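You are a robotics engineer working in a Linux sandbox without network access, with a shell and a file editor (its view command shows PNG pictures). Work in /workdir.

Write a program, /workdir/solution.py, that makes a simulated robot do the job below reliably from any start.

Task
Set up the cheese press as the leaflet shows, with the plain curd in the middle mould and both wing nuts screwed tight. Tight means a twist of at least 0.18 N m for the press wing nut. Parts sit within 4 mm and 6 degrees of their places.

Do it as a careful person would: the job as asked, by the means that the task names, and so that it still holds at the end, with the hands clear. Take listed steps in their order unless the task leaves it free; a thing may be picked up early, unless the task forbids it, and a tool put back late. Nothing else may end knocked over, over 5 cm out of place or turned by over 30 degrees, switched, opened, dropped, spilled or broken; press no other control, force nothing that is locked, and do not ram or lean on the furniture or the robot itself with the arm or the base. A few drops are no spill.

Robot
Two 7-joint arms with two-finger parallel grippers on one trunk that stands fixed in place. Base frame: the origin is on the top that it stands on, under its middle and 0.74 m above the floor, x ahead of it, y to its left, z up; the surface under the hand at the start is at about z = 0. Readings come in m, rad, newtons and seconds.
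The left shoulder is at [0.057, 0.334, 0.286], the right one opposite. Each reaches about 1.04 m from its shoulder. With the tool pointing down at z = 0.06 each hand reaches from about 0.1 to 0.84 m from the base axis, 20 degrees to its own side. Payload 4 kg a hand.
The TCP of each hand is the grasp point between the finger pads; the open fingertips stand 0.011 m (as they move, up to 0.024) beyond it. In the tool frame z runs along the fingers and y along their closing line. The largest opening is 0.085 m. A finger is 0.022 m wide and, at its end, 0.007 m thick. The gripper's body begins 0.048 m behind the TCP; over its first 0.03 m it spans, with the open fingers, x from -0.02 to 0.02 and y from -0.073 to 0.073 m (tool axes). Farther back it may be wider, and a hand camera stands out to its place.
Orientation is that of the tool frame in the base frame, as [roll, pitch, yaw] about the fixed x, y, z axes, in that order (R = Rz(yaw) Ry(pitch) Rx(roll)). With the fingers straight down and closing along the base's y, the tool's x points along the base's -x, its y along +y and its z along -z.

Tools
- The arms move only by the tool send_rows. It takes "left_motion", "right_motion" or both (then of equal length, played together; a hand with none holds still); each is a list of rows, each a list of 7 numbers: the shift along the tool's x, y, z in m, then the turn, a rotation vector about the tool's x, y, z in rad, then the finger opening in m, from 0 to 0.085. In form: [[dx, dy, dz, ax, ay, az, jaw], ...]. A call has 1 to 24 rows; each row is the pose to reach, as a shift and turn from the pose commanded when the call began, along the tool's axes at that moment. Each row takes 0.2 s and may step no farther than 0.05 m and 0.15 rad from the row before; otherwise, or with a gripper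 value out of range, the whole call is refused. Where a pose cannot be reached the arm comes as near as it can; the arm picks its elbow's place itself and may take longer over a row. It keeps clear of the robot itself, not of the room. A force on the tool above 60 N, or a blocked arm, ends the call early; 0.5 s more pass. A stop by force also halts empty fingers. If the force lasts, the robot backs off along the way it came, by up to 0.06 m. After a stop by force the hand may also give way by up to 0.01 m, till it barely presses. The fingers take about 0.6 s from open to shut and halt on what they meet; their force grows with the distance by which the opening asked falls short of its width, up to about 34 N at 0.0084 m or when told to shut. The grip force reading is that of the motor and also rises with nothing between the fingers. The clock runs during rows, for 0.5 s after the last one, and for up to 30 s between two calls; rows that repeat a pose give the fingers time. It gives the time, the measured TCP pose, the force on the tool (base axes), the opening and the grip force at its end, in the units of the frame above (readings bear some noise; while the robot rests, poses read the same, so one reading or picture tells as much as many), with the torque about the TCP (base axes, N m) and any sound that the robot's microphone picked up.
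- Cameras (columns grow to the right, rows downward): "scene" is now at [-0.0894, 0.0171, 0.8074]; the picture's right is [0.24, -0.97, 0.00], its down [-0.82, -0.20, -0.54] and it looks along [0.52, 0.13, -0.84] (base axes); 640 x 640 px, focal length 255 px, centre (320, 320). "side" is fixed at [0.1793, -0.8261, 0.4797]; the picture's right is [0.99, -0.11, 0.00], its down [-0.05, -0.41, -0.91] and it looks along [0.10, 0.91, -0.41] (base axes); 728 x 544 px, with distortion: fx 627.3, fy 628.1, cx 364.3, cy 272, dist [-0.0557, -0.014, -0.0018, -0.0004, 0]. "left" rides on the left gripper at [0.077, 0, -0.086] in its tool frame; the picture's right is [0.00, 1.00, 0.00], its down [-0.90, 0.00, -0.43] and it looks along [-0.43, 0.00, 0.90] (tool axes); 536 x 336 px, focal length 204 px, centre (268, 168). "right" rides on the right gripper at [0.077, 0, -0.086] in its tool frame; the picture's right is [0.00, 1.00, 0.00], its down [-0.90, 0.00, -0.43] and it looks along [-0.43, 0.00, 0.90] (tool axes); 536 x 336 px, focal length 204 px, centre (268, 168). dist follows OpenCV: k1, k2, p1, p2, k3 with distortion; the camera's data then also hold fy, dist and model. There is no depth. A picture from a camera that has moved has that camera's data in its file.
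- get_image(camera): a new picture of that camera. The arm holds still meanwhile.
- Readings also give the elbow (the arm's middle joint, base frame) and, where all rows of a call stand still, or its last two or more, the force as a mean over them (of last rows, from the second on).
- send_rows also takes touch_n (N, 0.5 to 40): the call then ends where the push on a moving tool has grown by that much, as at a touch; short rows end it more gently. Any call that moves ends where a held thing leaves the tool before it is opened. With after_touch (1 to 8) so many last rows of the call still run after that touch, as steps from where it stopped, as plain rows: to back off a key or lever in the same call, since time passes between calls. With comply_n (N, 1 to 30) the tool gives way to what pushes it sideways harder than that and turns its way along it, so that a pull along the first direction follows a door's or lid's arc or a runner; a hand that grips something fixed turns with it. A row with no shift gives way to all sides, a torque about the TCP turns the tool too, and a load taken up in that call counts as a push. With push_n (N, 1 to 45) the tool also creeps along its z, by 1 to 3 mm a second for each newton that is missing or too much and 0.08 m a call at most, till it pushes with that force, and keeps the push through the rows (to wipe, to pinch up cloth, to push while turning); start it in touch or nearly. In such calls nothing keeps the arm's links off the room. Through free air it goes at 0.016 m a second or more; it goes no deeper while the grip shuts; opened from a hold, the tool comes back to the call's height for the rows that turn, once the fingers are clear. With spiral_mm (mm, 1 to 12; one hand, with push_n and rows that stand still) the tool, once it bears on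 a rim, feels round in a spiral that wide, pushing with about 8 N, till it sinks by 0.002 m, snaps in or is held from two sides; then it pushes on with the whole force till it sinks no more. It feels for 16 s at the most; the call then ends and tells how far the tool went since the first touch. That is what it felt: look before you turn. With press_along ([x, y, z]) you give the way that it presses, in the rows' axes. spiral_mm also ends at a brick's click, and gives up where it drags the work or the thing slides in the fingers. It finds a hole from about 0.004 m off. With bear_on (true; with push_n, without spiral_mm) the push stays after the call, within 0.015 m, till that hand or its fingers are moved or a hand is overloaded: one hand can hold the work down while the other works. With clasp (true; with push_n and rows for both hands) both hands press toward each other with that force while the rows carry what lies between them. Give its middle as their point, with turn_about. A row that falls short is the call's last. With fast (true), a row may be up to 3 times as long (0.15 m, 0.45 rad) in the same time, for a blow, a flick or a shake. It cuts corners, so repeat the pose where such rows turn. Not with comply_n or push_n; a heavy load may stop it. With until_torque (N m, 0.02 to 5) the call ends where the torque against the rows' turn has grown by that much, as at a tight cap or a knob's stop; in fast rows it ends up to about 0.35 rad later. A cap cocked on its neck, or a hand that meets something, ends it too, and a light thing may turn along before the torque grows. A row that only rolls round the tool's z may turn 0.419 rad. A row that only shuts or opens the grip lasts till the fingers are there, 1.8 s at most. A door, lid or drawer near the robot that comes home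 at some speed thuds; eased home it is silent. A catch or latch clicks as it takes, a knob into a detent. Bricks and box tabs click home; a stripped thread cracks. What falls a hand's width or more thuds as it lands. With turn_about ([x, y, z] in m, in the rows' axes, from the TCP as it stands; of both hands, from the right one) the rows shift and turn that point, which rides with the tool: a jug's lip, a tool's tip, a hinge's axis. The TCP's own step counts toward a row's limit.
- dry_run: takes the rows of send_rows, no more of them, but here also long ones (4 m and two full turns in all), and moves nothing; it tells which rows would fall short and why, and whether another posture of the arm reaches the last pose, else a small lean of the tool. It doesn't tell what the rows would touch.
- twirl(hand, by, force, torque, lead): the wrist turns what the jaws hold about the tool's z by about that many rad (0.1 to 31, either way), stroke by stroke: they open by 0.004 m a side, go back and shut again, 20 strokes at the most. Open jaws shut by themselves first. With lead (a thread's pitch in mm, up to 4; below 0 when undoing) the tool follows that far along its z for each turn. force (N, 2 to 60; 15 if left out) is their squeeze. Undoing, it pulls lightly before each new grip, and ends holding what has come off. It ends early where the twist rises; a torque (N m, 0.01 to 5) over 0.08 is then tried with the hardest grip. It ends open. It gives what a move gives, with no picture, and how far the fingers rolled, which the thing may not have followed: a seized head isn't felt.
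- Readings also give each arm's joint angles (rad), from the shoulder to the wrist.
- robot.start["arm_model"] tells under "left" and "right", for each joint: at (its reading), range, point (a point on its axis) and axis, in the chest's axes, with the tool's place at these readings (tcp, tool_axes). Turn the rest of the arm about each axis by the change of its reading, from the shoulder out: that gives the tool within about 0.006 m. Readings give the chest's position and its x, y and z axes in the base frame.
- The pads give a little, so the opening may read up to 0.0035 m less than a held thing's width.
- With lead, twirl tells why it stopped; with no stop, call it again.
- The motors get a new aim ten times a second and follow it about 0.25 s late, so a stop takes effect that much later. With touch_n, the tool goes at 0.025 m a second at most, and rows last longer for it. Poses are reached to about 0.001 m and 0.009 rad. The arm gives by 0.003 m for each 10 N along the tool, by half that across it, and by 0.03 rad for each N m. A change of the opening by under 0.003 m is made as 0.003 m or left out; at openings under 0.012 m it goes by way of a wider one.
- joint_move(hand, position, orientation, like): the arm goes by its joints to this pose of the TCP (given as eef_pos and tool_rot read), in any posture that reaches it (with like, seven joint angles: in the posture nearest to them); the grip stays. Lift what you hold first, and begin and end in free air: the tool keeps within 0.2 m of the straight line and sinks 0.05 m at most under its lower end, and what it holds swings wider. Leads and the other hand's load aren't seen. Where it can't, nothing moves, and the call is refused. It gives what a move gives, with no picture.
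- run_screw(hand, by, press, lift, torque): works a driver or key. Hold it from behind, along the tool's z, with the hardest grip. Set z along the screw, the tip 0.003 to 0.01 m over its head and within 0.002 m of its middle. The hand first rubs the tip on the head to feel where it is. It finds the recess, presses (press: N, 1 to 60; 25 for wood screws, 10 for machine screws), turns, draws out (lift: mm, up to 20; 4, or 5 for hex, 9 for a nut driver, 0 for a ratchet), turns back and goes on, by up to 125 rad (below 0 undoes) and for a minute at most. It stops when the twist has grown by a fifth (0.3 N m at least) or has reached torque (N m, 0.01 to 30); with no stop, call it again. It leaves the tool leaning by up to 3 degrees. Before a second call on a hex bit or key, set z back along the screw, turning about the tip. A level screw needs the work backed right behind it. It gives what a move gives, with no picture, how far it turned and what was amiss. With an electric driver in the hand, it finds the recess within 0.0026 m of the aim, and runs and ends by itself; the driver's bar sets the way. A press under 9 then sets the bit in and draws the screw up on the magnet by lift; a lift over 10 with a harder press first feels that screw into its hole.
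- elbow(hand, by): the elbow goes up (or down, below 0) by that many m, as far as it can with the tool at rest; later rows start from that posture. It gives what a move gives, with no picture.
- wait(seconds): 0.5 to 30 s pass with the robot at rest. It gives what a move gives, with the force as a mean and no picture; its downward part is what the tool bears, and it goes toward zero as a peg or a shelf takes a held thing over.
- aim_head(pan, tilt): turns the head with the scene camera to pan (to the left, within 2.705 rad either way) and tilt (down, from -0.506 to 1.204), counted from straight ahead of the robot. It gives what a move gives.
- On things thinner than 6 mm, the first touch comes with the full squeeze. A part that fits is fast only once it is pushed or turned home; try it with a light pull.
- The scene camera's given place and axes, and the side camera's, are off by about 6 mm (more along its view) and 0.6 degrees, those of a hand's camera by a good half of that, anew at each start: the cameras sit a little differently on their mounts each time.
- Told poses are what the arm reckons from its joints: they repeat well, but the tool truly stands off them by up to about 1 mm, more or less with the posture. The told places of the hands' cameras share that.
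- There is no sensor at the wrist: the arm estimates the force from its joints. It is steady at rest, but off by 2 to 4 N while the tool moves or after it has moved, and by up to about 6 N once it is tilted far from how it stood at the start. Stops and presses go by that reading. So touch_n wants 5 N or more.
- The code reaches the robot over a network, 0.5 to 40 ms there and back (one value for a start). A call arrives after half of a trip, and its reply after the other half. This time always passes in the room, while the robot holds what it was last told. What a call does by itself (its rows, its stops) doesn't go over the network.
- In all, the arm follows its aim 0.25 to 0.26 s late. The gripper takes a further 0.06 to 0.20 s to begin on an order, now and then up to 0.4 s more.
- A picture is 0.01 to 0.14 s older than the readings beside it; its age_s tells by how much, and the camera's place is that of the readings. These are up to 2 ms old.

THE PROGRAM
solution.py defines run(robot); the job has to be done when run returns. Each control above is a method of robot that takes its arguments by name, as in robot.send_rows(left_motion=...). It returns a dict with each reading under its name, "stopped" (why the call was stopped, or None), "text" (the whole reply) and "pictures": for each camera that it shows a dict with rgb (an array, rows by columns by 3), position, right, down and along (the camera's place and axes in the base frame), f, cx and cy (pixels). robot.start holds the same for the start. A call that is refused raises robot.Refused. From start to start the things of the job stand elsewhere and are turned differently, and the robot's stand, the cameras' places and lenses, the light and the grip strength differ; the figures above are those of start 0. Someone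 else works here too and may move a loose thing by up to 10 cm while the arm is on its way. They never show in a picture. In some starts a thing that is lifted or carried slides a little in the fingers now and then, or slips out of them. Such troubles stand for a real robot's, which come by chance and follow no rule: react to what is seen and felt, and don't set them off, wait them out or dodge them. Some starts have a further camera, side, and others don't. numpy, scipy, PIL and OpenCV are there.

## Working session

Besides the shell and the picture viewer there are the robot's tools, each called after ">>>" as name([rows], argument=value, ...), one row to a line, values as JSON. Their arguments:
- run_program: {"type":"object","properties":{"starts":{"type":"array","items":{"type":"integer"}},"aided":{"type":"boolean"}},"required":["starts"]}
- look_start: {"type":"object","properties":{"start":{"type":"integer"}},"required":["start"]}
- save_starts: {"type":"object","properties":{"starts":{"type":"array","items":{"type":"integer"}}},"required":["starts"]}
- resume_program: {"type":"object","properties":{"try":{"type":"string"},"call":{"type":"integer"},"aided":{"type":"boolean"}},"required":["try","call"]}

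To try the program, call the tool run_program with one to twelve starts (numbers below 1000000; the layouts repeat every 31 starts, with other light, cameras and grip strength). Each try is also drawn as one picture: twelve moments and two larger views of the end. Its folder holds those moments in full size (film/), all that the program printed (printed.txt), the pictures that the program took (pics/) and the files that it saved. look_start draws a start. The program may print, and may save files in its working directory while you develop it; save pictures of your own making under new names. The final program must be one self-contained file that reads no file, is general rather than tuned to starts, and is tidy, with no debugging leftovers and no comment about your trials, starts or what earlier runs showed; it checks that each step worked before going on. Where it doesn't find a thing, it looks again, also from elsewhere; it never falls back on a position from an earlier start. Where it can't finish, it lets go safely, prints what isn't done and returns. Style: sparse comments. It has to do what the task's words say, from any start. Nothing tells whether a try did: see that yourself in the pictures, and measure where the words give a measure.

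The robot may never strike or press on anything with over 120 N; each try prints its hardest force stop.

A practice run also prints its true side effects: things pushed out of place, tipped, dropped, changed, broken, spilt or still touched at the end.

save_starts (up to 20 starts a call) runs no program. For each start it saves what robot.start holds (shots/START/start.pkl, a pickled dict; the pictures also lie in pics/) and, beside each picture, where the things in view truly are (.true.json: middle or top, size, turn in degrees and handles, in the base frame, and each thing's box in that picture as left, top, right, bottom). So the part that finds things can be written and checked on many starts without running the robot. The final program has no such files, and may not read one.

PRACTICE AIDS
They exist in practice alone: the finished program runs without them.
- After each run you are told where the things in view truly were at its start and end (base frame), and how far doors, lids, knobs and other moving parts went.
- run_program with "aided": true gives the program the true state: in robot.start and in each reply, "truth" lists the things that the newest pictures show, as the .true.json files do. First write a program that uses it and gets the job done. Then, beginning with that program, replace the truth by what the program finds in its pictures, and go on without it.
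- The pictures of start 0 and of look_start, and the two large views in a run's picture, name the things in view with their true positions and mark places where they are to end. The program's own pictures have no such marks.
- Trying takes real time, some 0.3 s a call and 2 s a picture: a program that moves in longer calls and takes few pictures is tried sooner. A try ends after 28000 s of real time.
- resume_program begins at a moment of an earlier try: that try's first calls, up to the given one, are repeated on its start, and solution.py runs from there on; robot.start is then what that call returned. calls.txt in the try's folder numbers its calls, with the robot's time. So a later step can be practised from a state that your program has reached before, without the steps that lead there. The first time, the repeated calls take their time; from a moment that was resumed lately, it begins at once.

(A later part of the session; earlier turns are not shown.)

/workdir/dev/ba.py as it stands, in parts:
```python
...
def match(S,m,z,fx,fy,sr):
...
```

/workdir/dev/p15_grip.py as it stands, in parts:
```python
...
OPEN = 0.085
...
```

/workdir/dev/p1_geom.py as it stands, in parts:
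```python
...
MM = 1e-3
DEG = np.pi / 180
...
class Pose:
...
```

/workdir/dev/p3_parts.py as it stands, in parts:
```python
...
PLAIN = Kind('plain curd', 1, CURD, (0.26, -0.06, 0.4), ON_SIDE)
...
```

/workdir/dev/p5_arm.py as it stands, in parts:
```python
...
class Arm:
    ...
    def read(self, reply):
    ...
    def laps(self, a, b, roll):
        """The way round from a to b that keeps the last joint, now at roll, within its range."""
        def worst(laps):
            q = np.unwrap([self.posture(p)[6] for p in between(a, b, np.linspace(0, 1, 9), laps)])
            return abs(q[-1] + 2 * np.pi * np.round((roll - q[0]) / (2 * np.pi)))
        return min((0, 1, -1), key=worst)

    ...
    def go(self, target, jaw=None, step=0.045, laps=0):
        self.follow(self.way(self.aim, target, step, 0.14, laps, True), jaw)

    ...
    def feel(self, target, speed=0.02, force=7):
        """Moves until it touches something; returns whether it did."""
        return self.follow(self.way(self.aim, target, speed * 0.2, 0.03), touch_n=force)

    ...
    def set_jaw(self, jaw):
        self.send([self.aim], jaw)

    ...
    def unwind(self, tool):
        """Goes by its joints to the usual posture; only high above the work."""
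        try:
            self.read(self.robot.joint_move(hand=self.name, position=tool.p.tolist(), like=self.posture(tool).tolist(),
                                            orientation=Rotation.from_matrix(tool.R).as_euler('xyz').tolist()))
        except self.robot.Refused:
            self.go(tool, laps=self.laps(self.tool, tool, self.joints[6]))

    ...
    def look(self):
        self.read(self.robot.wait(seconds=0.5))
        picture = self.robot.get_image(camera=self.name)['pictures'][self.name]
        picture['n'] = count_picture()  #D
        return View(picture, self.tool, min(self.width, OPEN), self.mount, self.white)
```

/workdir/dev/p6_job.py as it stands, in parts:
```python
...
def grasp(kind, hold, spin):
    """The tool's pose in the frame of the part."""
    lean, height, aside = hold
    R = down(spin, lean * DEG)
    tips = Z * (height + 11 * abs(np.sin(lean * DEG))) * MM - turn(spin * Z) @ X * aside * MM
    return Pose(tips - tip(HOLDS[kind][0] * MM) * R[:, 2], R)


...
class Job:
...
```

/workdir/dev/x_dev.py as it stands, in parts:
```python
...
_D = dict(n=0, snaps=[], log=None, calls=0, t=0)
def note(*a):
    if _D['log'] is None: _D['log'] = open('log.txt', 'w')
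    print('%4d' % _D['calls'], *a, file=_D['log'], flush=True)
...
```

View /workdir/pics/a.png

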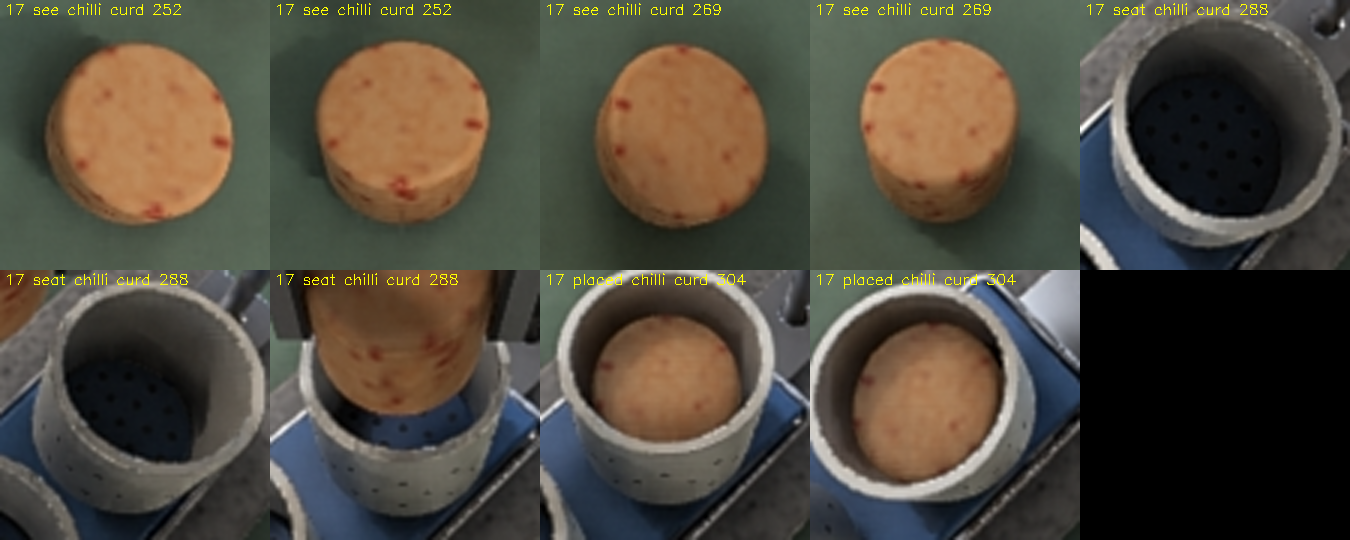

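```bash
cd /workdir; cat dev/x_fric.py | head -40; python - <<'E'
import json
d=json.load(open('/workdir/shots/17/pics/000_scene.true.json')) if __import__('os').path.exists('/workdir/shots/17/pics/000_scene.true.json') else None
print(str(d)[:900])
E
ls shots/17 shots/17/pics
```

```text
import pickle
def run(robot):
    log=open('log.txt','w')
    def P(*a): print(*a,file=log,flush=True)
    np.set_printoptions(precision=2,suppress=True,linewidth=250)
    arms=[Arm(robot,n) for n in ('left','right')]
    for a in arms: a.unwind(a.home)
    a=arms[1]
    T=Pose((0.38,-0.1,0.27),down(-60*DEG,25*DEG)); a.unwind(T); cmd=T
    def err(t=T):
        d=t.inv*a.tool; return np.r_[d.p*1e3,np.degrees(turn_of(d.R))]
    def to(p,n=1,**kw):
        nonlocal cmd
        a.send(a.rows(between(cmd,p,np.arange(1,n+1)/n),cmd,OPEN),**kw); cmd=p
        return err(p)
    P('after jm',err())
    rng=np.random.default_rng(0)
    for d,r in ((0.0015,0.013),(0.003,0.026),(0.006,0.05),(0.012,0.07)):
        out=[]
        for i in range(8):
            to(T*Pose(d*rng.choice([-1,1],3)*rng.uniform(0.9,1.1,3),turn(r*rng.choice([-1,1],3)*rng.uniform(0.9,1.1,3))))
            out.append(to(T))
        P(d,r,'mean',np.mean(out,0),'std',np.std(out,0))
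    P('1.3 mm steps x'); P(np.array([to(T*Pose(X*0.0013*i))+[1.3*i,0,0,0,0,0] for i in range(1,9)]).T)
    to(T)
    P('0.7 deg steps'); P(np.array([to(T*Pose(R=turn(Z*0.7*DEG*i)))+[0,0,0,0,0,0.7*i] for i in range(1,9)]).T)
    to(T)
    P('0.2 mm steps x'); P(np.array([to(T*Pose(X*0.0002*i))+[0.2*i,0,0,0,0,0] for i in range(1,16)]).T)
    to(T)
    P('base z steps'); P(np.array([to(T+Z*-0.004*i,2) for i in range(1,9)]).T)
    to(T)
    P('base z steps touch'); P(np.array([to(T+Z*-0.004*i,2,touch_n=7) for i in range(1,9)]).T)
{'time_s': 0.0, 'things': [{'name': 'cheese press foot', 'centre': [0.38, 0.1, 0.088], 'size': [0.3, 0.1, 0.16], 'yaw': -90.0, 'tilt': 0, 'foot_top_z': [0.008, 0.169], 'box': [276, 258, 366, 312]}, {'name': 'whey pan', 'centre': [0.495, 0.375, 0.014], 'size': [0.286, 0.062, 0.011], 'yaw': -90.0, 'tilt': 0, 'foot_top_z': [0.008, 0.019], 'box': [218, 245, 293, 267]}, {'name': 'draining plate', 'centre': [0.405, 0.39, 0.016], 'size': [0.2, 0.053, 0.016], 'yaw': -90.0, 'tilt': 0, 'foot_top_z': [0.008, 0.024], 'box': [215, 264, 272, 285]}, {'name': 'cheese mould', 'centre': [0.495, -0.11, 0.03], 'size': [0.052, 0.052, 0.043], 'yaw': -90.0, 'tilt': 0, 'foot_top_z': [0.008, 0.051], 'box': [377, 262, 394, 281]}, {'name': 'chilli curd', 'centre': [0.427, -0.205, 0.021], 'size': [0.042, 0.042, 0.026], 'yaw': -70.0, 'tilt': 0, 'foot_top_z': [0.008, 0.034], 'box': [404, 286, 418, 300]}, {'name': 'ch
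shots/17:
pics
start.pkl

shots/17/pics:
000_left.json
000_left.png
000_left.true.json
000_right.json
000_right.png
000_right.true.json
000_scene.json
000_scene.png
000_scene.true.json
000_side.json
000_side.png
000_side.true.json
```

```bash
cd /workdir; cat > dev/x_curd.py <<'E'

def _run(robot):
    job=Job(robot); left,arm=job.arms
    truth=[t for t in robot.start['truth']]
    if isinstance(robot.start['truth'],dict): truth=robot.start['truth']['things']
    curds=[t for t in truth if 'curd' in t['name']]
    for a in job.arms:
        x, y, z = a.tool.p
        a.go(Pose((min(x, 0.4), y, max(z, 0.34)), a.tool.R), OPEN)
    for a in job.arms: a.unwind(a.home)
    def rd(tag):
        w,f=[arm.width/MM],[arm.squeeze]
        for _ in range(4):
            arm.read(robot.wait(seconds=0.5)); w.append(arm.width/MM); f.append(arm.squeeze)
        note(tag,np.array(w),np.array(f))
    def jaw(j):
        try: arm.set_jaw(j*MM)
        except Slip: pass
        rd('jaw %.1f'%j)
    plans=[[44,41,38,56,38,56,43,40,37,56,42,39,56,39,56,38.5,56,37.5,56],[56,37,56,37,56,36.3,56,36.3,56,36.3,56,36.3,56],[45,42,39,36,56,43,40,37,34,56]]
    for c,plan in zip(curds,plans):
        p=np.array(c['centre']); note(c['name'],p,c['tilt'])
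        tool=Pose(p-Z*0.013)*grasp(PLAIN,(0,13,0),-90*DEG)
        up=tool+Z*0.08
        arm.go(up+Z*0.05,0.056,laps=arm.laps(arm.aim,up,arm.joints[6])); arm.go(tool+Z*0.03); arm.feel(tool)
        for j in plan: jaw(j)
        arm.go(up); arm.look()
E
./mk dev/x_dev.py dev/x_curd.py
```

```text
1669 solution.py
```

>>> run_program(starts=[17,10,2], aided=true)

```text
start 17: the program ran to its end; ended at 266 s after 232 calls; force stops 0; side effects: press curd0 broken; press curd1 broken; press curd2 broken; picture: runs/026_start17/film.png
truly, at the start (base frame, m): cheese press foot middle [0.38, 0.1, 0.088], turned -90.0 degrees; whey pan middle [0.495, 0.375, 0.014], turned -90.0 degrees; draining plate middle [0.405, 0.39, 0.016], turned -90.0 degrees; cheese mould middle [0.495, -0.11, 0.03], turned -90.0 degrees; chilli curd middle [0.427, -0.205, 0.021], turned -70.0 degrees; cheese follower middle [0.335, -0.11, 0.024], turned -90.0 degrees; cheese mould middle [0.495, -0.195, 0.03], turned -90.0 degrees; plain curd middle [0.424, -0.307, 0.021], turned 113.0 degrees; cheese follower middle [0.157, -0.041, 0.016], turned -38.0 degrees; cheese mould middle [0.504, -0.346, 0.026], turned 161.0 degrees; herb curd middle [0.474, 0.05, 0.021], turned 8.0 degrees; cheese follower middle [0.346, -0.315, 0.024], turned -34.0 degrees; wooden press bar middle [0.312, 0.37, 0.025], turned -90.0 degrees; red press bar middle [0.252, 0.37, 0.022], turned -90.0 degrees; press spring middle [0.242, 0.146, 0.02], turned -146.0 degrees; brass press washer middle [0.255, -0.096, 0.017], turned -90.0 degrees
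truly, at the end (base frame, m): cheese press foot middle [0.38, 0.1, 0.088], turned -90.0 degrees; whey pan middle [0.495, 0.375, 0.014], turned -90.0 degrees; draining plate middle [0.405, 0.39, 0.016], turned -90.0 degrees; cheese mould middle [0.495, -0.11, 0.03], turned -90.0 degrees; chilli curd middle [0.427, -0.205, 0.021], turned -71.0 degrees; cheese follower middle [0.335, -0.11, 0.024], turned -90.0 degrees; cheese mould middle [0.495, -0.195, 0.03], turned -90.0 degrees; plain curd middle [0.424, -0.307, 0.021], turned 113.0 degrees; cheese follower middle [0.157, -0.041, 0.016], turned -38.0 degrees; cheese mould middle [0.504, -0.347, 0.026], turned 161.0 degrees; herb curd middle [0.474, 0.05, 0.021], turned 8.0 degrees; cheese follower middle [0.346, -0.315, 0.024], turned -34.0 degrees; wooden press bar middle [0.312, 0.37, 0.025], turned -90.0 degrees; red press bar middle [0.252, 0.37, 0.022], turned -90.0 degrees; press spring middle [0.242, 0.146, 0.02], turned -146.0 degrees; brass press washer middle [0.255, -0.096, 0.017], turned -90.0 degrees

start 10: the program ran to its end; ended at 246 s after 232 calls; force stops 0; side effects: press curd0 broken; picture: runs/026_start10/film.png
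truly, at the start (base frame, m): cheese press foot middle [0.38, 0.0, 0.088], turned -90.0 degrees; whey pan middle [0.491, 0.257, 0.014], turned -93.0 degrees; draining plate middle [0.405, 0.29, 0.016], turned -90.0 degrees; cheese mould middle [0.495, -0.21, 0.03], turned -90.0 degrees; chilli curd middle [0.416, -0.317, 0.021], turned -15.0 degrees; cheese follower middle [0.496, -0.123, 0.024], turned 158.0 degrees; cheese mould middle [0.495, -0.295, 0.03], turned -90.0 degrees; plain curd middle [0.415, -0.38, 0.021], turned -90.0 degrees; cheese follower middle [0.335, -0.295, 0.024], turned -90.0 degrees; cheese mould middle [0.496, -0.393, 0.03], turned -98.0 degrees; herb curd middle [0.341, -0.205, 0.021], turned 23.0 degrees; cheese follower middle [0.343, -0.399, 0.024], turned 11.0 degrees; wooden press bar middle [0.312, 0.27, 0.025], turned -90.0 degrees; red press bar middle [0.252, 0.27, 0.022], turned -90.0 degrees; press spring middle [0.14, -0.056, 0.012], turned 56.0 degrees; brass press washer middle [0.255, -0.196, 0.017], turned -90.0 degrees
truly, at the end (base frame, m): cheese press foot middle [0.38, 0.0, 0.088], turned -90.0 degrees; whey pan middle [0.491, 0.257, 0.014], turned -93.0 degrees; draining plate middle [0.405, 0.29, 0.016], turned -90.0 degrees; cheese mould middle [0.495, -0.21, 0.03], turned -90.0 degrees; chilli curd middle [0.416, -0.318, 0.021], turned -12.0 degrees; cheese follower middle [0.496, -0.123, 0.024], turned 158.0 degrees; cheese mould middle [0.495, -0.295, 0.03], turned -90.0 degrees; plain curd middle [0.415, -0.38, 0.021], turned -90.0 degrees; cheese follower middle [0.335, -0.295, 0.024], turned -90.0 degrees; cheese mould middle [0.496, -0.393, 0.03], turned -98.0 degrees; herb curd middle [0.342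, -0.205, 0.021], turned 24.0 degrees; cheese follower middle [0.343, -0.399, 0.024], turned 11.0 degrees; wooden press bar middle [0.312, 0.27, 0.025], turned -90.0 degrees; red press bar middle [0.252, 0.27, 0.022], turned -90.0 degrees; press spring middle [0.14, -0.056, 0.012], turned 56.0 degrees; brass press washer middle [0.255, -0.196, 0.017], turned -90.0 degrees

start 2: the program ran to its end; ended at 265 s after 232 calls; force stops 0; side effects: none; picture: runs/026_start2/film.png
truly, at the start (base frame, m): cheese press foot middle [0.38, 0.0, 0.088], turned -90.0 degrees; whey pan middle [0.495, 0.275, 0.014], turned -90.0 degrees; draining plate middle [0.405, 0.29, 0.016], turned -90.0 degrees; cheese mould middle [0.495, -0.21, 0.03], turned -90.0 degrees; chilli curd middle [0.415, -0.295, 0.021], turned -90.0 degrees; cheese follower middle [0.484, -0.009, 0.024], turned -43.0 degrees; cheese mould middle [0.495, -0.295, 0.03], turned -90.0 degrees; plain curd middle [0.415, -0.38, 0.021], turned -90.0 degrees; cheese follower middle [0.335, -0.295, 0.024], turned -90.0 degrees; cheese mould middle [0.487, -0.427, 0.03], turned 77.0 degrees; herb curd middle [0.352, -0.221, 0.021], turned 88.0 degrees; cheese follower middle [0.322, -0.418, 0.024], turned 52.0 degrees; wooden press bar middle [0.312, 0.27, 0.025], turned -90.0 degrees; red press bar middle [0.252, 0.27, 0.022], turned -90.0 degrees; press spring middle [0.123, 0.028, 0.012], turned -29.0 degrees; brass press washer middle [0.255, -0.196, 0.017], turned -90.0 degrees
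truly, at the end (base frame, m): cheese press foot middle [0.38, 0.0, 0.088], turned -90.0 degrees; whey pan middle [0.495, 0.275, 0.014], turned -90.0 degrees; draining plate middle [0.405, 0.29, 0.016], turned -90.0 degrees; cheese mould middle [0.495, -0.21, 0.03], turned -90.0 degrees; chilli curd middle [0.416, -0.294, 0.021], turned -90.0 degrees; cheese follower middle [0.484, -0.009, 0.024], turned -43.0 degrees; cheese mould middle [0.495, -0.295, 0.03], turned -90.0 degrees; plain curd middle [0.417, -0.38, 0.021], turned -90.0 degrees; cheese follower middle [0.335, -0.295, 0.024], turned -90.0 degrees; cheese mould middle [0.487, -0.427, 0.03], turned 77.0 degrees; herb curd middle [0.353, -0.221, 0.021], turned 88.0 degrees; cheese follower middle [0.322, -0.418, 0.024], turned 52.0 degrees; wooden press bar middle [0.312, 0.27, 0.025], turned -90.0 degrees; red press bar middle [0.252, 0.27, 0.022], turned -90.0 degrees; press spring middle [0.123, 0.028, 0.012], turned -29.0 degrees; brass press washer middle [0.255, -0.196, 0.017], turned -90.0 degrees
```

```bash
cd /workdir; for s in 17 10 2; do echo "--- $s"; grep -v "jaw 56" runs/026_start$s/log.txt | cut -c6-100; done
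```

```text
--- 17
chilli curd [ 0.43 -0.2   0.02] 0
jaw 44.0 [44.3 44.3 44.3 44.3 44.3] [0.1 0.  0.1 0.1 0. ]
jaw 41.0 [41.5 41.5 41.5 41.5 41.5] [0.7 0.  0.6 1.1 0.8]
jaw 38.0 [36.9 37.2 37.2 37.2 37.2] [4.  4.2 4.4 4.1 4.6]
jaw 38.0 [37.5 37.5 37.5 37.5 37.5] [4.1 3.6 3.3 3.6 4. ]
jaw 43.0 [43.1 43.1 43.1 43.1 43.1] [0.1 0.1 0.2 0.  0.1]
jaw 40.0 [39.7 39.7 39.7 39.7 39.7] [1.6 1.6 2.1 1.7 2.1]
   stop stopped in row 1 (right hand): the held thing left the tool; the commanded pose is now 
jaw 37.0 [37.5 37.5 37.5 37.5 37.5] [0.4 1.1 0.8 0.8 1.3]
jaw 42.0 [42.5 42.5 42.5 42.5 42.5] [0.1 0.2 0.  0.1 0.1]
jaw 39.0 [39.7 39.7 39.7 39.7 39.7] [0.1 0.  0.1 0.1 0.1]
jaw 39.0 [39.7 39.7 39.7 39.7 39.7] [0.  0.1 0.  0.  0.1]
jaw 38.5 [38.7 38.7 38.7 38.7 38.7] [0.6 0.5 1.2 0.4 0.4]
jaw 37.5 [36.3 36.3 36.3 36.3 36.3] [1.8 1.7 2.1 2.  1.9]
plain curd [ 0.42 -0.31  0.02] 0
   stop stopped in row 1 (right hand): the held thing left the tool; the commanded pose is now 
jaw 37.0 [37.5 37.5 37.5 37.5 37.5] [0.7 0.6 1.  1.  1.1]
jaw 37.0 [32.9 37.5 37.5 37.5 37.5] [22.3  0.9  1.5  0.1  0.5]
jaw 36.3 [35.7 35.7 35.7 35.7 35.7] [3.  2.6 2.2 1.8 2.9]
jaw 36.3 [36.9 36.9 36.9 36.9 36.9] [1.5 1.7 1.2 1.2 1.3]
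jaw 36.3 [35.7 36.  36.  36.  36. ] [2.2 2.1 2.9 2.7 2.6]
jaw 36.3 [36. 36. 36. 36. 36.] [2.4 2.2 2.6 2.6 2.2]
herb curd [0.47 0.05 0.02] 0
jaw 45.0 [45. 45. 45. 45. 45.] [0.1 0.1 0.2 0.1 0. ]
jaw 42.0 [41.8 41.8 41.8 41.8 41.8] [0.8 1.2 0.8 0.8 0.8]
jaw 39.0 [37.5 38.1 38.1 38.1 38.1] [2.2 3.2 2.8 3.2 3.4]
   stop stopped in row 1 (right hand): the held thing left the tool; the commanded pose is now 
jaw 36.0 [36.3 36.9 36.9 36.9 36.9] [0.1 1.3 1.1 0.7 0.4]
jaw 43.0 [43.7 43.7 43.7 43.7 43.7] [0.  0.  0.1 0.1 0.1]
jaw 40.0 [40.3 40.3 40.3 40.3 40.3] [0.  0.  0.1 0.  0.1]
jaw 37.0 [37.5 37.5 37.5 37.5 37.5] [0.5 0.  0.2 0.  0.6]
jaw 34.0 [33.2 33.2 33.2 33.2 33.2] [3.9 4.6 4.8 4.7 4.3]
end t 265.6
--- 10
chilli curd [ 0.42 -0.32  0.02] 0
jaw 44.0 [44.4 44.4 44.4 44.4 44.4] [0.  0.2 0.1 0.  0.1]
jaw 41.0 [41.6 41.6 41.6 41.6 41.6] [1.1 1.  0.5 0.9 0.9]
jaw 38.0 [38.8 38.8 38.8 38.8 38.8] [1.7 2.8 1.8 2.1 1.7]
jaw 38.0 [38.4 38.4 38.4 38.4 38.4] [2.7 2.  2.3 2.  2.5]
jaw 43.0 [43.2 43.2 43.2 43.2 43.2] [0.1 0.  0.1 0.  0.1]
jaw 40.0 [34.4 40.4 40.4 40.4 40.4] [0.  0.  0.1 0.1 0.1]
jaw 37.0 [36.  38.  37.2 37.6 37.6] [8.9 1.9 1.8 2.1 2.1]
jaw 42.0 [42.4 42.4 42.4 42.4 42.4] [0.1 0.  0.1 0.1 0. ]
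jaw 39.0 [39.6 39.6 39.6 39.6 39.6] [1.2 0.4 0.5 0.8 0.6]
jaw 39.0 [39.6 39.6 39.6 39.6 39.6] [0.9 1.4 1.2 0.5 0.7]
jaw 38.5 [38.8 38.8 38.8 38.8 38.8] [0.8 0.9 0.7 0.7 1.1]
jaw 37.5 [32.  37.6 37.6 38.  38. ] [15.7  0.3  1.1  0.6  0.9]
plain curd [ 0.41 -0.38  0.02] 0
jaw 37.0 [38. 38. 38. 38. 38.] [3.3 3.5 3.2 3.3 3.4]
jaw 37.0 [37.2 37.6 37.6 37.6 37.6] [6.1 1.  1.2 0.7 0.9]
jaw 36.3 [37.2 37.2 37.2 37.2 37.2] [1.6 1.5 2.3 1.2 2.1]
jaw 36.3 [36.4 36.8 36.8 36.8 36.8] [1.8 2.1 1.3 1.8 2.7]
jaw 36.3 [37.2 37.2 37.2 37.2 37.2] [1.1 1.9 1.6 1.6 1.9]
jaw 36.3 [35.6 35.6 35.6 35.6 35.6] [2.7 3.1 3.  3.  3.3]
herb curd [ 0.34 -0.2   0.02] 0
jaw 45.0 [45.2 45.2 45.2 45.2 45.2] [0. 0. 0. 0. 0.]
jaw 42.0 [42.4 42.4 42.4 42.4 42.4] [0.  0.  0.1 0.1 0.2]
   stop stopped in row 1 (right hand): the held thing left the tool; the commanded pose is now 
jaw 39.0 [39.6 39.2 39.2 39.2 39.2] [2.  2.3 1.9 1.9 2.1]
jaw 36.0 [37.6 37.6 37.6 37.6 37.6] [4.6 4.1 3.9 3.8 4.2]
jaw 43.0 [43.2 43.2 43.2 43.2 43.2] [0.  0.  0.2 0.  0.1]
jaw 40.0 [40.4 40.4 40.4 40.4 40.4] [0.6 0.6 1.3 0.7 1.2]
jaw 37.0 [38.4 38.4 38.4 38.4 38.4] [2.7 2.7 3.2 3.2 2.7]
jaw 34.0 [36. 36. 36. 36. 36.] [6.  5.9 6.7 6.3 6.2]
end t 245.7
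--- 2
chilli curd [ 0.41 -0.29  0.02] 0
jaw 44.0 [44.5 44.5 44.5 44.5 44.5] [0.1 0.1 0.  0.  0.1]
jaw 41.0 [37.2 42.  42.  42.  41.6] [10.9  0.8  0.9  0.3  0.2]
jaw 38.0 [39.3 39.3 39.3 39.3 39.3] [1.7 2.  2.1 2.5 1.8]
jaw 38.0 [39.3 39.3 39.3 39.3 39.3] [2.7 2.2 2.  1.8 2.7]
jaw 43.0 [42.8 42.8 42.8 42.8 42.8] [0.1 0.  0.1 0.  0. ]
jaw 40.0 [40.8 40.8 40.8 40.8 40.8] [0.9 0.9 1.5 1.2 1. ]
jaw 37.0 [38.4 38.4 38.4 38.4 38.4] [3.5 3.4 3.3 2.8 2.4]
jaw 42.0 [42.4 42.4 42.4 42.4 42.4] [0.3 0.1 0.3 0.6 0.2]
jaw 39.0 [40. 40. 40. 40. 40.] [2.  1.7 1.6 1.5 1.1]
jaw 39.0 [40. 40. 40. 40. 40.] [1.5 2.1 1.5 1.2 1.1]
jaw 38.5 [40.  39.6 39.6 40.  40. ] [1.7 1.4 2.  2.1 1.6]
jaw 37.5 [39.3 39.3 39.3 39.3 39.3] [2.1 2.2 2.1 2.2 2. ]
plain curd [ 0.41 -0.38  0.02] 0
jaw 37.0 [38.4 38.4 38.4 38.4 38.4] [2.8 2.2 3.1 2.7 3.4]
jaw 37.0 [38.7 38.7 38.7 38.7 38.7] [2.7 2.6 2.6 2.4 2.8]
jaw 36.3 [38.4 38.4 38.4 38.4 38.4] [3.  2.5 3.  3.5 2.7]
jaw 36.3 [38. 38. 38. 38. 38.] [3.6 3.4 2.9 3.3 3.2]
jaw 36.3 [38.4 38.4 38.4 38.4 38.4] [3.1 3.4 2.8 2.7 3.1]
jaw 36.3 [38. 38. 38. 38. 38.] [3.7 3.  3.1 3.1 3.1]
herb curd [ 0.35 -0.22  0.02] 0
jaw 45.0 [44.9 44.9 44.9 44.9 44.9] [0.1 0.  0.1 0.1 0. ]
jaw 42.0 [42. 42. 42. 42. 42.] [0.4 0.4 0.6 0.4 0.6]
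jaw 39.0 [40. 40. 40. 40. 40.] [1.7 1.8 1.4 2.  1.5]
jaw 36.0 [37.6 38.  38.  38.  38. ] [3.7 3.8 3.  3.4 3.4]
jaw 43.0 [43.6 43.6 43.6 43.6 43.6] [0.1 0.  0.  0.  0.2]
jaw 40.0 [39.3 40.4 40.4 40.4 40.4] [0.9 0.8 1.4 1.3 0.7]
jaw 37.0 [38.4 38.4 38.4 38.4 38.4] [2.8 2.6 3.5 3.4 3. ]
jaw 34.0 [36.8 36.8 36.8 36.8 36.8] [5.6 4.8 5.3 5.2 4.4]
end t 264.6
```

```bash
cd /workdir; python - <<'E'
import re
for s in (17,10,2):
    T={int(l.split()[0]):float(l.split()[1]) for l in open(f'runs/026_start{s}/calls.txt') if l[0].isdigit()}
    out=[]
    for l in open(f'runs/026_start{s}/log.txt'):
        m=re.match(r'\s*(\d+) jaw ([\d.]+) \[\s*([\d.]+)\s.*?([\d.]+)\s*\] \[\s*([\d.]+)',l)
        if m:
            c=int(m[1])-4; out.append('%s:%.1fs %s/%s>%s'%(m[2],T[c]-T[c-1],m[3],m[5],m[4]))
        elif 'curd' in l: out.append('\n')
        elif 'stop' in l: out.append('STOP')
    print(s,' | '.join(out))
E
head -5 runs/026_start17/calls.txt; ls runs/026_start17
```

```text
17 
 | 44.0:1.2s 44.3/0.1>44.3 | 41.0:1.3s 41.5/0.7>41.5 | 38.0:1.0s 36.9/4.>37.2 | 56.0:1.1s 56.4/0.>56.4 | 38.0:0.9s 37.5/4.1>37.5 | 56.0:1.1s 56.1/0.2>56.1 | 43.0:1.2s 43.1/0.1>43.1 | 40.0:1.3s 39.7/1.6>39.7 | STOP | 37.0:1.5s 37.5/0.4>37.5 | 56.0:1.2s 56.4/0.1>56.4 | 42.0:1.0s 42.5/0.1>42.5 | 39.0:1.2s 39.7/0.1>39.7 | 56.0:1.0s 56.4/0.1>56.4 | 39.0:0.9s 39.7/0.>39.7 | 56.0:0.9s 56.4/0.1>56.4 | 38.5:0.9s 38.7/0.6>38.7 | 56.0:0.9s 56.7/0.1>56.7 | 37.5:1.1s 36.3/1.8>36.3 | 56.0:0.9s 56.1/0.>56.1 | 
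 | 56.0:0.8s 56.1/0.1>56.1 | STOP | 37.0:1.7s 37.5/0.7>37.5 | 56.0:1.2s 56.4/0.>56.4 | 37.0:1.0s 32.9/22.3>37.5 | 56.0:1.0s 56.4/0.>56.4 | 36.3:1.2s 35.7/3.>35.7 | 56.0:1.0s 56.4/0.1>56.4 | 36.3:1.0s 36.9/1.5>36.9 | 56.0:1.0s 56.7/0.>56.7 | 36.3:1.4s 35.7/2.2>36. | 56.0:1.0s 56.4/0.>56.4 | 36.3:1.4s 36./2.4>36. | 56.0:1.2s 56.7/0.>56.7 | 
 | 45.0:1.1s 45./0.1>45. | 42.0:1.2s 41.8/0.8>41.8 | 39.0:0.9s 37.5/2.2>38.1 | STOP | 36.0:1.5s 36.3/0.1>36.9 | 56.0:1.1s 56.4/0.>56.4 | 43.0:1.1s 43.7/0.>43.7 | 40.0:1.2s 40.3/0.>40.3 | 37.0:1.2s 37.5/0.5>37.5 | 34.0:1.1s 33.2/3.9>33.2 | 56.0:1.1s 55.5/0.>55.5
10 
 | 44.0:1.1s 44.4/0.>44.4 | 41.0:1.3s 41.6/1.1>41.6 | 38.0:0.9s 38.8/1.7>38.8 | 56.0:1.1s 55.6/0.>55.6 | 38.0:0.9s 38.4/2.7>38.4 | 56.0:0.9s 56.4/0.1>56.4 | 43.0:1.1s 43.2/0.1>43.2 | 40.0:1.2s 34.4/0.>40.4 | 37.0:0.9s 36./8.9>37.6 | 56.0:1.1s 56.4/0.>56.4 | 42.0:1.0s 42.4/0.1>42.4 | 39.0:1.2s 39.6/1.2>39.6 | 56.0:0.9s 56.4/0.>56.4 | 39.0:0.9s 39.6/0.9>39.6 | 56.0:0.9s 56.8/0.1>56.8 | 38.5:0.9s 38.8/0.8>38.8 | 56.0:1.1s 56./0.1>56. | 37.5:1.9s 32./15.7>38. | 56.0:1.1s 55.6/0.>55.6 | 
 | 56.0:0.7s 55.6/0.>55.6 | 37.0:1.1s 38./3.3>38. | 56.0:1.2s 56.4/0.>56.4 | 37.0:0.9s 37.2/6.1>37.6 | 56.0:0.9s 56.4/0.>56.4 | 36.3:0.9s 37.2/1.6>37.2 | 56.0:1.2s 56./0.2>56. | 36.3:0.9s 36.4/1.8>36.8 | 56.0:1.1s 56.4/0.>56.4 | 36.3:1.2s 37.2/1.1>37.2 | 56.0:0.9s 56./0.>56. | 36.3:1.1s 35.6/2.7>35.6 | 56.0:1.1s 56.4/0.>56.4 | 
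 | 45.0:0.9s 45.2/0.>45.2 | 42.0:1.2s 42.4/0.>42.4 | STOP | 39.0:1.6s 39.6/2.>39.2 | 36.0:0.9s 37.6/4.6>37.6 | 56.0:1.1s 56./0.1>56. | 43.0:1.0s 43.2/0.>43.2 | 40.0:1.2s 40.4/0.6>40.4 | 37.0:0.9s 38.4/2.7>38.4 | 34.0:0.9s 36./6.>36. | 56.0:0.9s 56.4/0.1>56.4
2 
 | 44.0:0.9s 44.5/0.1>44.5 | 41.0:1.2s 37.2/10.9>41.6 | 38.0:1.7s 39.3/1.7>39.3 | 56.0:1.4s 56./0.1>56. | 38.0:0.9s 39.3/2.7>39.3 | 56.0:1.1s 56./0.1>56. | 43.0:1.0s 42.8/0.1>42.8 | 40.0:1.2s 40.8/0.9>40.8 | 37.0:0.9s 38.4/3.5>38.4 | 56.0:1.0s 56./0.1>56. | 42.0:0.9s 42.4/0.3>42.4 | 39.0:0.9s 40./2.>40. | 56.0:0.9s 56./0.>56. | 39.0:0.9s 40./1.5>40. | 56.0:1.0s 55.6/0.>55.6 | 38.5:0.9s 40./1.7>40. | 56.0:1.1s 56.4/0.>56.4 | 37.5:1.0s 39.3/2.1>39.3 | 56.0:0.9s 55.6/0.>55.6 | 
 | 56.0:0.7s 55.6/0.1>55.6 | 37.0:1.2s 38.4/2.8>38.4 | 56.0:0.9s 56./0.>56. | 37.0:1.1s 38.7/2.7>38.7 | 56.0:0.9s 56.4/0.2>56.4 | 36.3:1.1s 38.4/3.>38.4 | 56.0:1.1s 56./0.>56. | 36.3:1.3s 38./3.6>38. | 56.0:1.1s 56.8/0.>56.8 | 36.3:1.0s 38.4/3.1>38.4 | 56.0:0.9s 56./0.1>56. | 36.3:1.1s 38./3.7>38. | 56.0:0.9s 56.8/0.1>56.8 | 
 | 45.0:0.9s 44.9/0.1>44.9 | 42.0:1.3s 42./0.4>42. | 39.0:0.9s 40./1.7>40. | 36.0:0.9s 37.6/3.7>38. | 56.0:1.2s 56.4/0.1>56.4 | 43.0:1.1s 43.6/0.1>43.6 | 40.0:1.2s 39.3/0.9>40.4 | 37.0:1.0s 38.4/2.8>38.4 | 34.0:0.9s 36.8/5.6>36.8 | 56.0:1.1s 56.4/0.>56.4
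1 1.6 s send_rows
2 2.9 s send_rows
3 13.4 s joint_move
4 18.6 s joint_move
5 21.5 s send_rows
calls.txt
film
film.png
log.txt
pics
printed.txt
snaps.pkl
solution.py
```

```bash
cd /workdir; cat > dev/x_jaw.py <<'E'

def _run(robot):
    job=Job(robot); left,arm=job.arms
    r=robot.dry_run(**arm.rows([arm.aim],arm.aim,0.05)); note(list(r.keys()))
    has='right_grip_width' in r
    r=robot.get_image(camera='left'); note(list(r.keys()))
    def poll():
        r=robot.dry_run(**arm.rows([arm.aim],arm.aim,0.05)) if has else robot.get_image(camera='left')
        return r['time_s'],r['right_grip_width']/MM
    sgn=[1]
    def trial(tag,jaws,move,n):
        t0=_D['t']; sgn[0]*=-1
        rows=[[0.002*move*sgn[0]*(k+1),0,0,0,0,0,j*MM] for k,j in enumerate(jaws)]
        r=robot.send_rows(right_motion=rows); S=[(r['time_s'],r['right_grip_width']/MM)]
        for k in range(n):
            time.sleep(0.06); S.append(poll())
        r=robot.wait(seconds=0.5); S.append((r['time_s'],r['right_grip_width']/MM))
        note(tag,'t %.2f..%.2f'%(S[0][0]-t0,S[-2][0]-t0),' '.join('%.1f'%w for t,w in S))
    n=7 if has else 5
    for rep in range(5):
        for tag,a,jaws,move in (('pure56',56,[38],0),('move56',56,[38],1),('move85',85,[38],1),('move42',42,[38],1)):
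            robot.send_rows(right_motion=[[0,0,0,0,0,0,a*MM]]*3)
            trial(tag,jaws,move,n)
E
./mk dev/x_dev.py dev/x_jaw.py
```

```text
1665 solution.py
```

>>> run_program(starts=[17], aided=true)

```text
start 17: the program ran to its end; ended at 3 s after 5 calls; force stops 0; side effects: none; picture: runs/027_start17/film.png
truly, at the start (base frame, m): cheese press foot middle [0.38, 0.1, 0.088], turned -90.0 degrees; whey pan middle [0.495, 0.375, 0.014], turned -90.0 degrees; draining plate middle [0.405, 0.39, 0.016], turned -90.0 degrees; cheese mould middle [0.495, -0.11, 0.03], turned -90.0 degrees; chilli curd middle [0.427, -0.205, 0.021], turned -70.0 degrees; cheese follower middle [0.335, -0.11, 0.024], turned -90.0 degrees; cheese mould middle [0.495, -0.195, 0.03], turned -90.0 degrees; plain curd middle [0.424, -0.307, 0.021], turned 113.0 degrees; cheese follower middle [0.157, -0.041, 0.016], turned -38.0 degrees; cheese mould middle [0.504, -0.346, 0.026], turned 161.0 degrees; herb curd middle [0.474, 0.05, 0.021], turned 8.0 degrees; cheese follower middle [0.346, -0.315, 0.024], turned -34.0 degrees; wooden press bar middle [0.312, 0.37, 0.025], turned -90.0 degrees; red press bar middle [0.252, 0.37, 0.022], turned -90.0 degrees; press spring middle [0.242, 0.146, 0.02], turned -146.0 degrees; brass press washer middle [0.255, -0.096, 0.017], turned -90.0 degrees
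truly, at the end (base frame, m): cheese press foot middle [0.38, 0.1, 0.088], turned -90.0 degrees; whey pan middle [0.495, 0.375, 0.014], turned -90.0 degrees; draining plate middle [0.405, 0.39, 0.016], turned -90.0 degrees; cheese mould middle [0.495, -0.11, 0.03], turned -90.0 degrees; chilli curd middle [0.427, -0.205, 0.021], turned -70.0 degrees; cheese follower middle [0.335, -0.11, 0.024], turned -90.0 degrees; cheese mould middle [0.495, -0.195, 0.03], turned -90.0 degrees; plain curd middle [0.424, -0.307, 0.021], turned 113.0 degrees; cheese follower middle [0.157, -0.041, 0.016], turned -38.0 degrees; cheese mould middle [0.504, -0.346, 0.026], turned 161.0 degrees; herb curd middle [0.474, 0.05, 0.021], turned 8.0 degrees; cheese follower middle [0.346, -0.315, 0.024], turned -34.0 degrees; wooden press bar middle [0.312, 0.37, 0.025], turned -90.0 degrees; red press bar middle [0.252, 0.37, 0.022], turned -90.0 degrees; press spring middle [0.242, 0.146, 0.02], turned -146.0 degrees; brass press washer middle [0.255, -0.096, 0.017], turned -90.0 degrees
trial(tag,jaws,move,n)
    ~~~~~^^^^^^^^^^^^^^^^^
  File "solution.py", line 1658, in trial
    time.sleep(0.06); S.append(poll())
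                               ~~~~^^
  File "solution.py", line 1651, in poll
    return r['time_s'],r['right_grip_width']/MM
           ~^^^^^^^^^^
KeyError: 'time_s'
```

```bash
cd /workdir; head -2 runs/027_start17/log.txt | cut -c1-400; tail -n +3 runs/027_start17/log.txt | cut -c6- | sort
```

```text
   1 ['stopped', 'text', 'every row is in reach', 'truth', 'pictures']
   2 ['stopped', 'text', 'taken', 'truth', 'pictures']

                          ~~~~^^
      ~^^^^^^^^^^
Traceback (most recent call last):
e "solution.py", line 1637, in run
e "solution.py", line 1651, in poll
e "solution.py", line 1658, in trial
e "solution.py", line 1665, in _run
end t 2.6
eturn r['time_s'],r['right_grip_width']/MM
ime.sleep(0.06); S.append(poll())
rial(tag,jaws,move,n)
ror: 'time_s'
run(_Spy(robot))
~~~^^^^^^^^^^^^^
~~~~^^^^^^^^^^^^^^^^^
```

```bash
cd /workdir; cat > dev/x_jaw.py <<'E'

def _run(robot):
    sgn=[1]; out={}
    def trial(tag,a,jaws,move):
        robot.send_rows(right_motion=[[0,0,0,0,0,0,a*MM]]*3)
        t0=_D['t']; sgn[0]*=-1
        rows=[[0.001*move*sgn[0]*(k+1),0,0,0,0,0,j*MM] for k,j in enumerate(jaws)]
        r=robot.send_rows(right_motion=rows); r2=robot.wait(seconds=0.8)
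        out.setdefault(tag,[]).append((r['time_s']-t0,r['right_grip_width']/MM,r2['right_grip_width']/MM))
    for rep in range(16):
        for a in (56,42):
            trial('pure%d'%a,a,[38],0)
            for k in (1,2,3,4): trial('move%d x%d'%(a,k),a,[38]*k,1)
        trial('ramp3',56,[53,50,47,44,41,38],1)
        trial('ramp1',50,list(range(49,37,-1)),1)
    for k,v in out.items():
        v=np.array(v); v=v[np.argsort(v[:,1])]
        note(k); 
        for c in v.T: note('   ',' '.join('%4.1f'%x for x in c))
E
./mk dev/x_dev.py dev/x_jaw.py
```

```text
1661 solution.py
```

>>> run_program(starts=[17], aided=true)

```text
start 17: the program ran to its end; ended at 777 s after 576 calls; force stops 0; side effects: none; picture: runs/028_start17/film.png
truly, at the start (base frame, m): cheese press foot middle [0.38, 0.1, 0.088], turned -90.0 degrees; whey pan middle [0.495, 0.375, 0.014], turned -90.0 degrees; draining plate middle [0.405, 0.39, 0.016], turned -90.0 degrees; cheese mould middle [0.495, -0.11, 0.03], turned -90.0 degrees; chilli curd middle [0.427, -0.205, 0.021], turned -70.0 degrees; cheese follower middle [0.335, -0.11, 0.024], turned -90.0 degrees; cheese mould middle [0.495, -0.195, 0.03], turned -90.0 degrees; plain curd middle [0.424, -0.307, 0.021], turned 113.0 degrees; cheese follower middle [0.157, -0.041, 0.016], turned -38.0 degrees; cheese mould middle [0.504, -0.346, 0.026], turned 161.0 degrees; herb curd middle [0.474, 0.05, 0.021], turned 8.0 degrees; cheese follower middle [0.346, -0.315, 0.024], turned -34.0 degrees; wooden press bar middle [0.312, 0.37, 0.025], turned -90.0 degrees; red press bar middle [0.252, 0.37, 0.022], turned -90.0 degrees; press spring middle [0.242, 0.146, 0.02], turned -146.0 degrees; brass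 press washer middle [0.255, -0.096, 0.017], turned -90.0 degrees
truly, at the end (base frame, m): cheese press foot middle [0.38, 0.1, 0.088], turned -90.0 degrees; whey pan middle [0.495, 0.375, 0.014], turned -90.0 degrees; draining plate middle [0.405, 0.39, 0.016], turned -90.0 degrees; cheese mould middle [0.495, -0.11, 0.03], turned -90.0 degrees; chilli curd middle [0.427, -0.205, 0.021], turned -70.0 degrees; cheese follower middle [0.335, -0.11, 0.024], turned -90.0 degrees; cheese mould middle [0.495, -0.195, 0.03], turned -90.0 degrees; plain curd middle [0.424, -0.307, 0.021], turned 113.0 degrees; cheese follower middle [0.157, -0.041, 0.016], turned -38.0 degrees; cheese mould middle [0.504, -0.346, 0.026], turned 161.0 degrees; herb curd middle [0.474, 0.05, 0.021], turned 8.0 degrees; cheese follower middle [0.346, -0.315, 0.024], turned -34.0 degrees; wooden press bar middle [0.312, 0.37, 0.025], turned -90.0 degrees; red press bar middle [0.252, 0.37, 0.022], turned -90.0 degrees; press spring middle [0.242, 0.146, 0.02], turned -146.0 degrees; brass press washer middle [0.255, -0.096, 0.017], turned -90.0 degrees
```

```bash
cd /workdir; cut -c6- runs/028_start17/log.txt
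```

```text
pure56
     1.0  1.1  0.9  1.2  0.9  1.2  0.9  0.9  1.0  0.9  1.0  1.1  1.1  0.9  1.1  1.0
    37.5 37.5 37.5 37.5 37.5 38.1 38.1 38.1 38.1 38.1 38.1 38.4 38.4 38.4 38.4 38.4
    37.5 37.5 37.5 37.5 37.5 38.1 38.1 38.1 38.1 38.1 38.1 38.4 38.4 38.4 38.4 38.4
move56 x1
     1.2  1.3  1.2  0.8  1.2  0.7  1.2  1.2  1.3  1.2  0.7  1.2  1.3  1.2  1.3  1.3
    37.5 37.5 37.5 37.5 37.5 38.1 38.1 38.1 38.1 38.1 38.1 38.4 38.4 38.4 38.4 38.4
    37.5 37.5 37.5 37.5 37.5 38.1 38.1 38.1 38.1 38.1 38.1 38.4 38.4 38.4 38.4 38.4
move56 x2
     0.9  1.0  0.9  0.9  0.9  1.4  1.0  1.0  0.9  0.9  0.9  1.0  1.0  0.9  1.0  0.9
    37.5 37.5 37.5 37.5 37.5 38.1 38.1 38.1 38.1 38.1 38.1 38.4 38.4 38.4 38.4 38.4
    37.5 37.5 37.5 37.5 37.5 38.1 38.1 38.1 38.1 38.1 38.1 38.4 38.4 38.4 38.4 38.4
move56 x3
     1.1  1.1  1.2  1.1  1.2  1.1  1.2  1.2  1.1  1.2  1.1  1.2  1.1  1.2  1.1  1.1
    37.5 37.5 37.5 37.5 37.5 38.1 38.1 38.1 38.1 38.1 38.1 38.4 38.4 38.4 38.4 38.4
    37.5 37.5 37.5 37.5 37.5 38.1 38.1 38.1 38.1 38.1 38.1 38.4 38.4 38.4 38.4 38.4
move56 x4
     1.4  1.3  1.4  1.3  1.4  1.4  1.3  1.3  1.3  1.4  1.4  1.3  1.3  1.4  1.3  1.3
    37.5 37.5 37.5 37.5 37.5 38.1 38.1 38.1 38.1 38.1 38.1 38.4 38.4 38.4 38.4 38.4
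    37.5 37.5 37.5 37.5 37.5 38.1 38.1 38.1 38.1 38.1 38.1 38.4 38.4 38.4 38.4 38.4
pure42
     1.3  1.2  0.7  1.3  0.9  1.3  1.2  1.2  1.3  1.2  1.3  0.9  0.9  0.9  0.9  1.0
    37.5 37.5 37.5 37.5 37.5 38.1 38.1 38.1 38.1 38.1 38.1 38.4 38.4 38.4 38.4 38.4
    37.5 37.5 37.5 37.5 37.5 38.1 38.1 38.1 38.1 38.1 38.1 38.4 38.4 38.4 38.4 38.4
move42 x1
     1.2  1.3  1.2  1.3  1.2  1.2  1.2  1.2  1.3  1.2  0.7  1.2  1.3  1.2  1.3  1.3
    37.5 37.5 37.5 37.5 37.5 38.1 38.1 38.1 38.1 38.1 38.1 38.4 38.4 38.4 38.4 38.4
    37.5 37.5 37.5 37.5 37.5 38.1 38.1 38.1 38.1 38.1 38.1 38.4 38.4 38.4 38.4 38.4
move42 x2
     0.9  1.0  0.9  0.9  0.9  0.9  1.0  1.0  0.9  0.9  0.9  1.0  1.0  0.9  1.0  0.9
    37.5 37.5 37.5 37.5 37.5 38.1 38.1 38.1 38.1 38.1 38.1 38.4 38.4 38.4 38.4 38.4
    37.5 37.5 37.5 37.5 37.5 38.1 38.1 38.1 38.1 38.1 38.1 38.4 38.4 38.4 38.4 38.4
move42 x3
     1.1  1.2  1.1  1.2  1.1  1.2  1.2  1.1  1.1  1.2  1.1  1.2  1.1  1.2  1.1  1.1
    37.5 37.5 37.5 37.5 38.1 38.1 38.1 38.1 38.1 38.1 38.1 38.4 38.4 38.4 38.4 38.4
    37.5 37.5 37.5 37.5 38.1 38.1 38.1 38.1 38.1 38.1 38.1 38.4 38.4 38.4 38.4 38.4
move42 x4
     1.4  1.4  1.4  1.3  1.4  1.3  1.3  1.3  1.3  1.4  1.4  1.3  1.3  1.4  1.3  1.3
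    37.5 37.5 38.1 38.1 38.1 38.1 38.1 38.1 38.1 38.1 38.1 38.4 38.4 38.4 38.4 38.4
    37.5 37.5 38.1 38.1 38.1 38.1 38.1 38.1 38.1 38.1 38.1 38.4 38.4 38.4 38.4 38.4
ramp3
     1.7  1.7  1.8  2.3  2.2  1.7  1.8  1.7  1.8  1.7  1.8  1.7  1.7  1.7  1.8  1.7
    37.5 37.5 37.5 37.5 37.5 38.1 38.1 38.1 38.1 38.1 38.1 38.1 38.1 38.4 38.4 38.4
    37.5 37.5 38.1 37.5 37.5 38.1 38.1 38.1 38.1 38.1 38.1 38.1 38.1 38.4 38.4 38.4
ramp1
     3.4  2.9  3.4  3.0  3.5  2.9  3.0  3.0  2.9  2.9  3.4  2.9  2.9  3.0  2.9  3.0
    36.9 37.2 37.5 37.5 37.5 38.1 38.1 38.1 38.1 38.4 38.4 38.7 38.7 39.1 39.1 39.7
    36.9 37.2 37.5 37.5 37.5 38.1 38.1 38.1 38.1 38.4 38.4 38.7 38.7 39.1 39.1 39.7
end t 777.5
```

```bash
cd /workdir; cat > dev/x_curd.py <<'E'

def _run(robot):
    job=Job(robot); left,arm=job.arms
    truth=robot.start['truth']
    if isinstance(truth,dict): truth=truth['things']
    curds=[t for t in truth if 'curd' in t['name']]
    for a in job.arms:
        x, y, z = a.tool.p
        a.go(Pose((min(x, 0.4), y, max(z, 0.34)), a.tool.R), OPEN)
    for a in job.arms: a.unwind(a.home)
    def trial(a,jaws):
        robot.send_rows(right_motion=[[0,0,0,0,0,0,a*MM]]*2)
        t0=_D['t']
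        r=robot.send_rows(right_motion=[[0,0,0,0,0,0,j*MM] for j in jaws]); r2=robot.wait(seconds=0.8)
        arm.read(r2)
        return '%.1fs%s %.1f/%.1f>%.1f/%.1f'%(r['time_s']-t0,'!' if r['stopped'] else '',r['right_grip_width']/MM,r['right_finger_force'],r2['right_grip_width']/MM,r2['right_finger_force'])
    plans=[[(56,[41]),(56,[40]),(56,[39]),(56,[38])],[(85,[40]),(85,[39]),(85,[38]),(85,[37])],[(45,[40]),(45,[39]),(45,[38]),(45,[37])]]
    for c,plan in zip(curds,plans):
        p=np.array(c['centre']); note(c['name'],p,c['tilt'])
        tool=Pose(p-Z*0.013)*grasp(PLAIN,(0,13,0),-90*DEG if c is not curds[1] else -120*DEG)
        up=tool+Z*0.08
        arm.go(up+Z*0.05,0.056,laps=arm.laps(arm.aim,up,arm.joints[6])); arm.go(tool+Z*0.03); arm.feel(tool)
        for a,j in plan: note(a,j,' | '.join(trial(a,j) for _ in range(8)))
        arm.set_jaw(0.056); arm.go(up); arm.look()
E
./mk dev/x_dev.py dev/x_curd.py
```

```text
1666 solution.py
```

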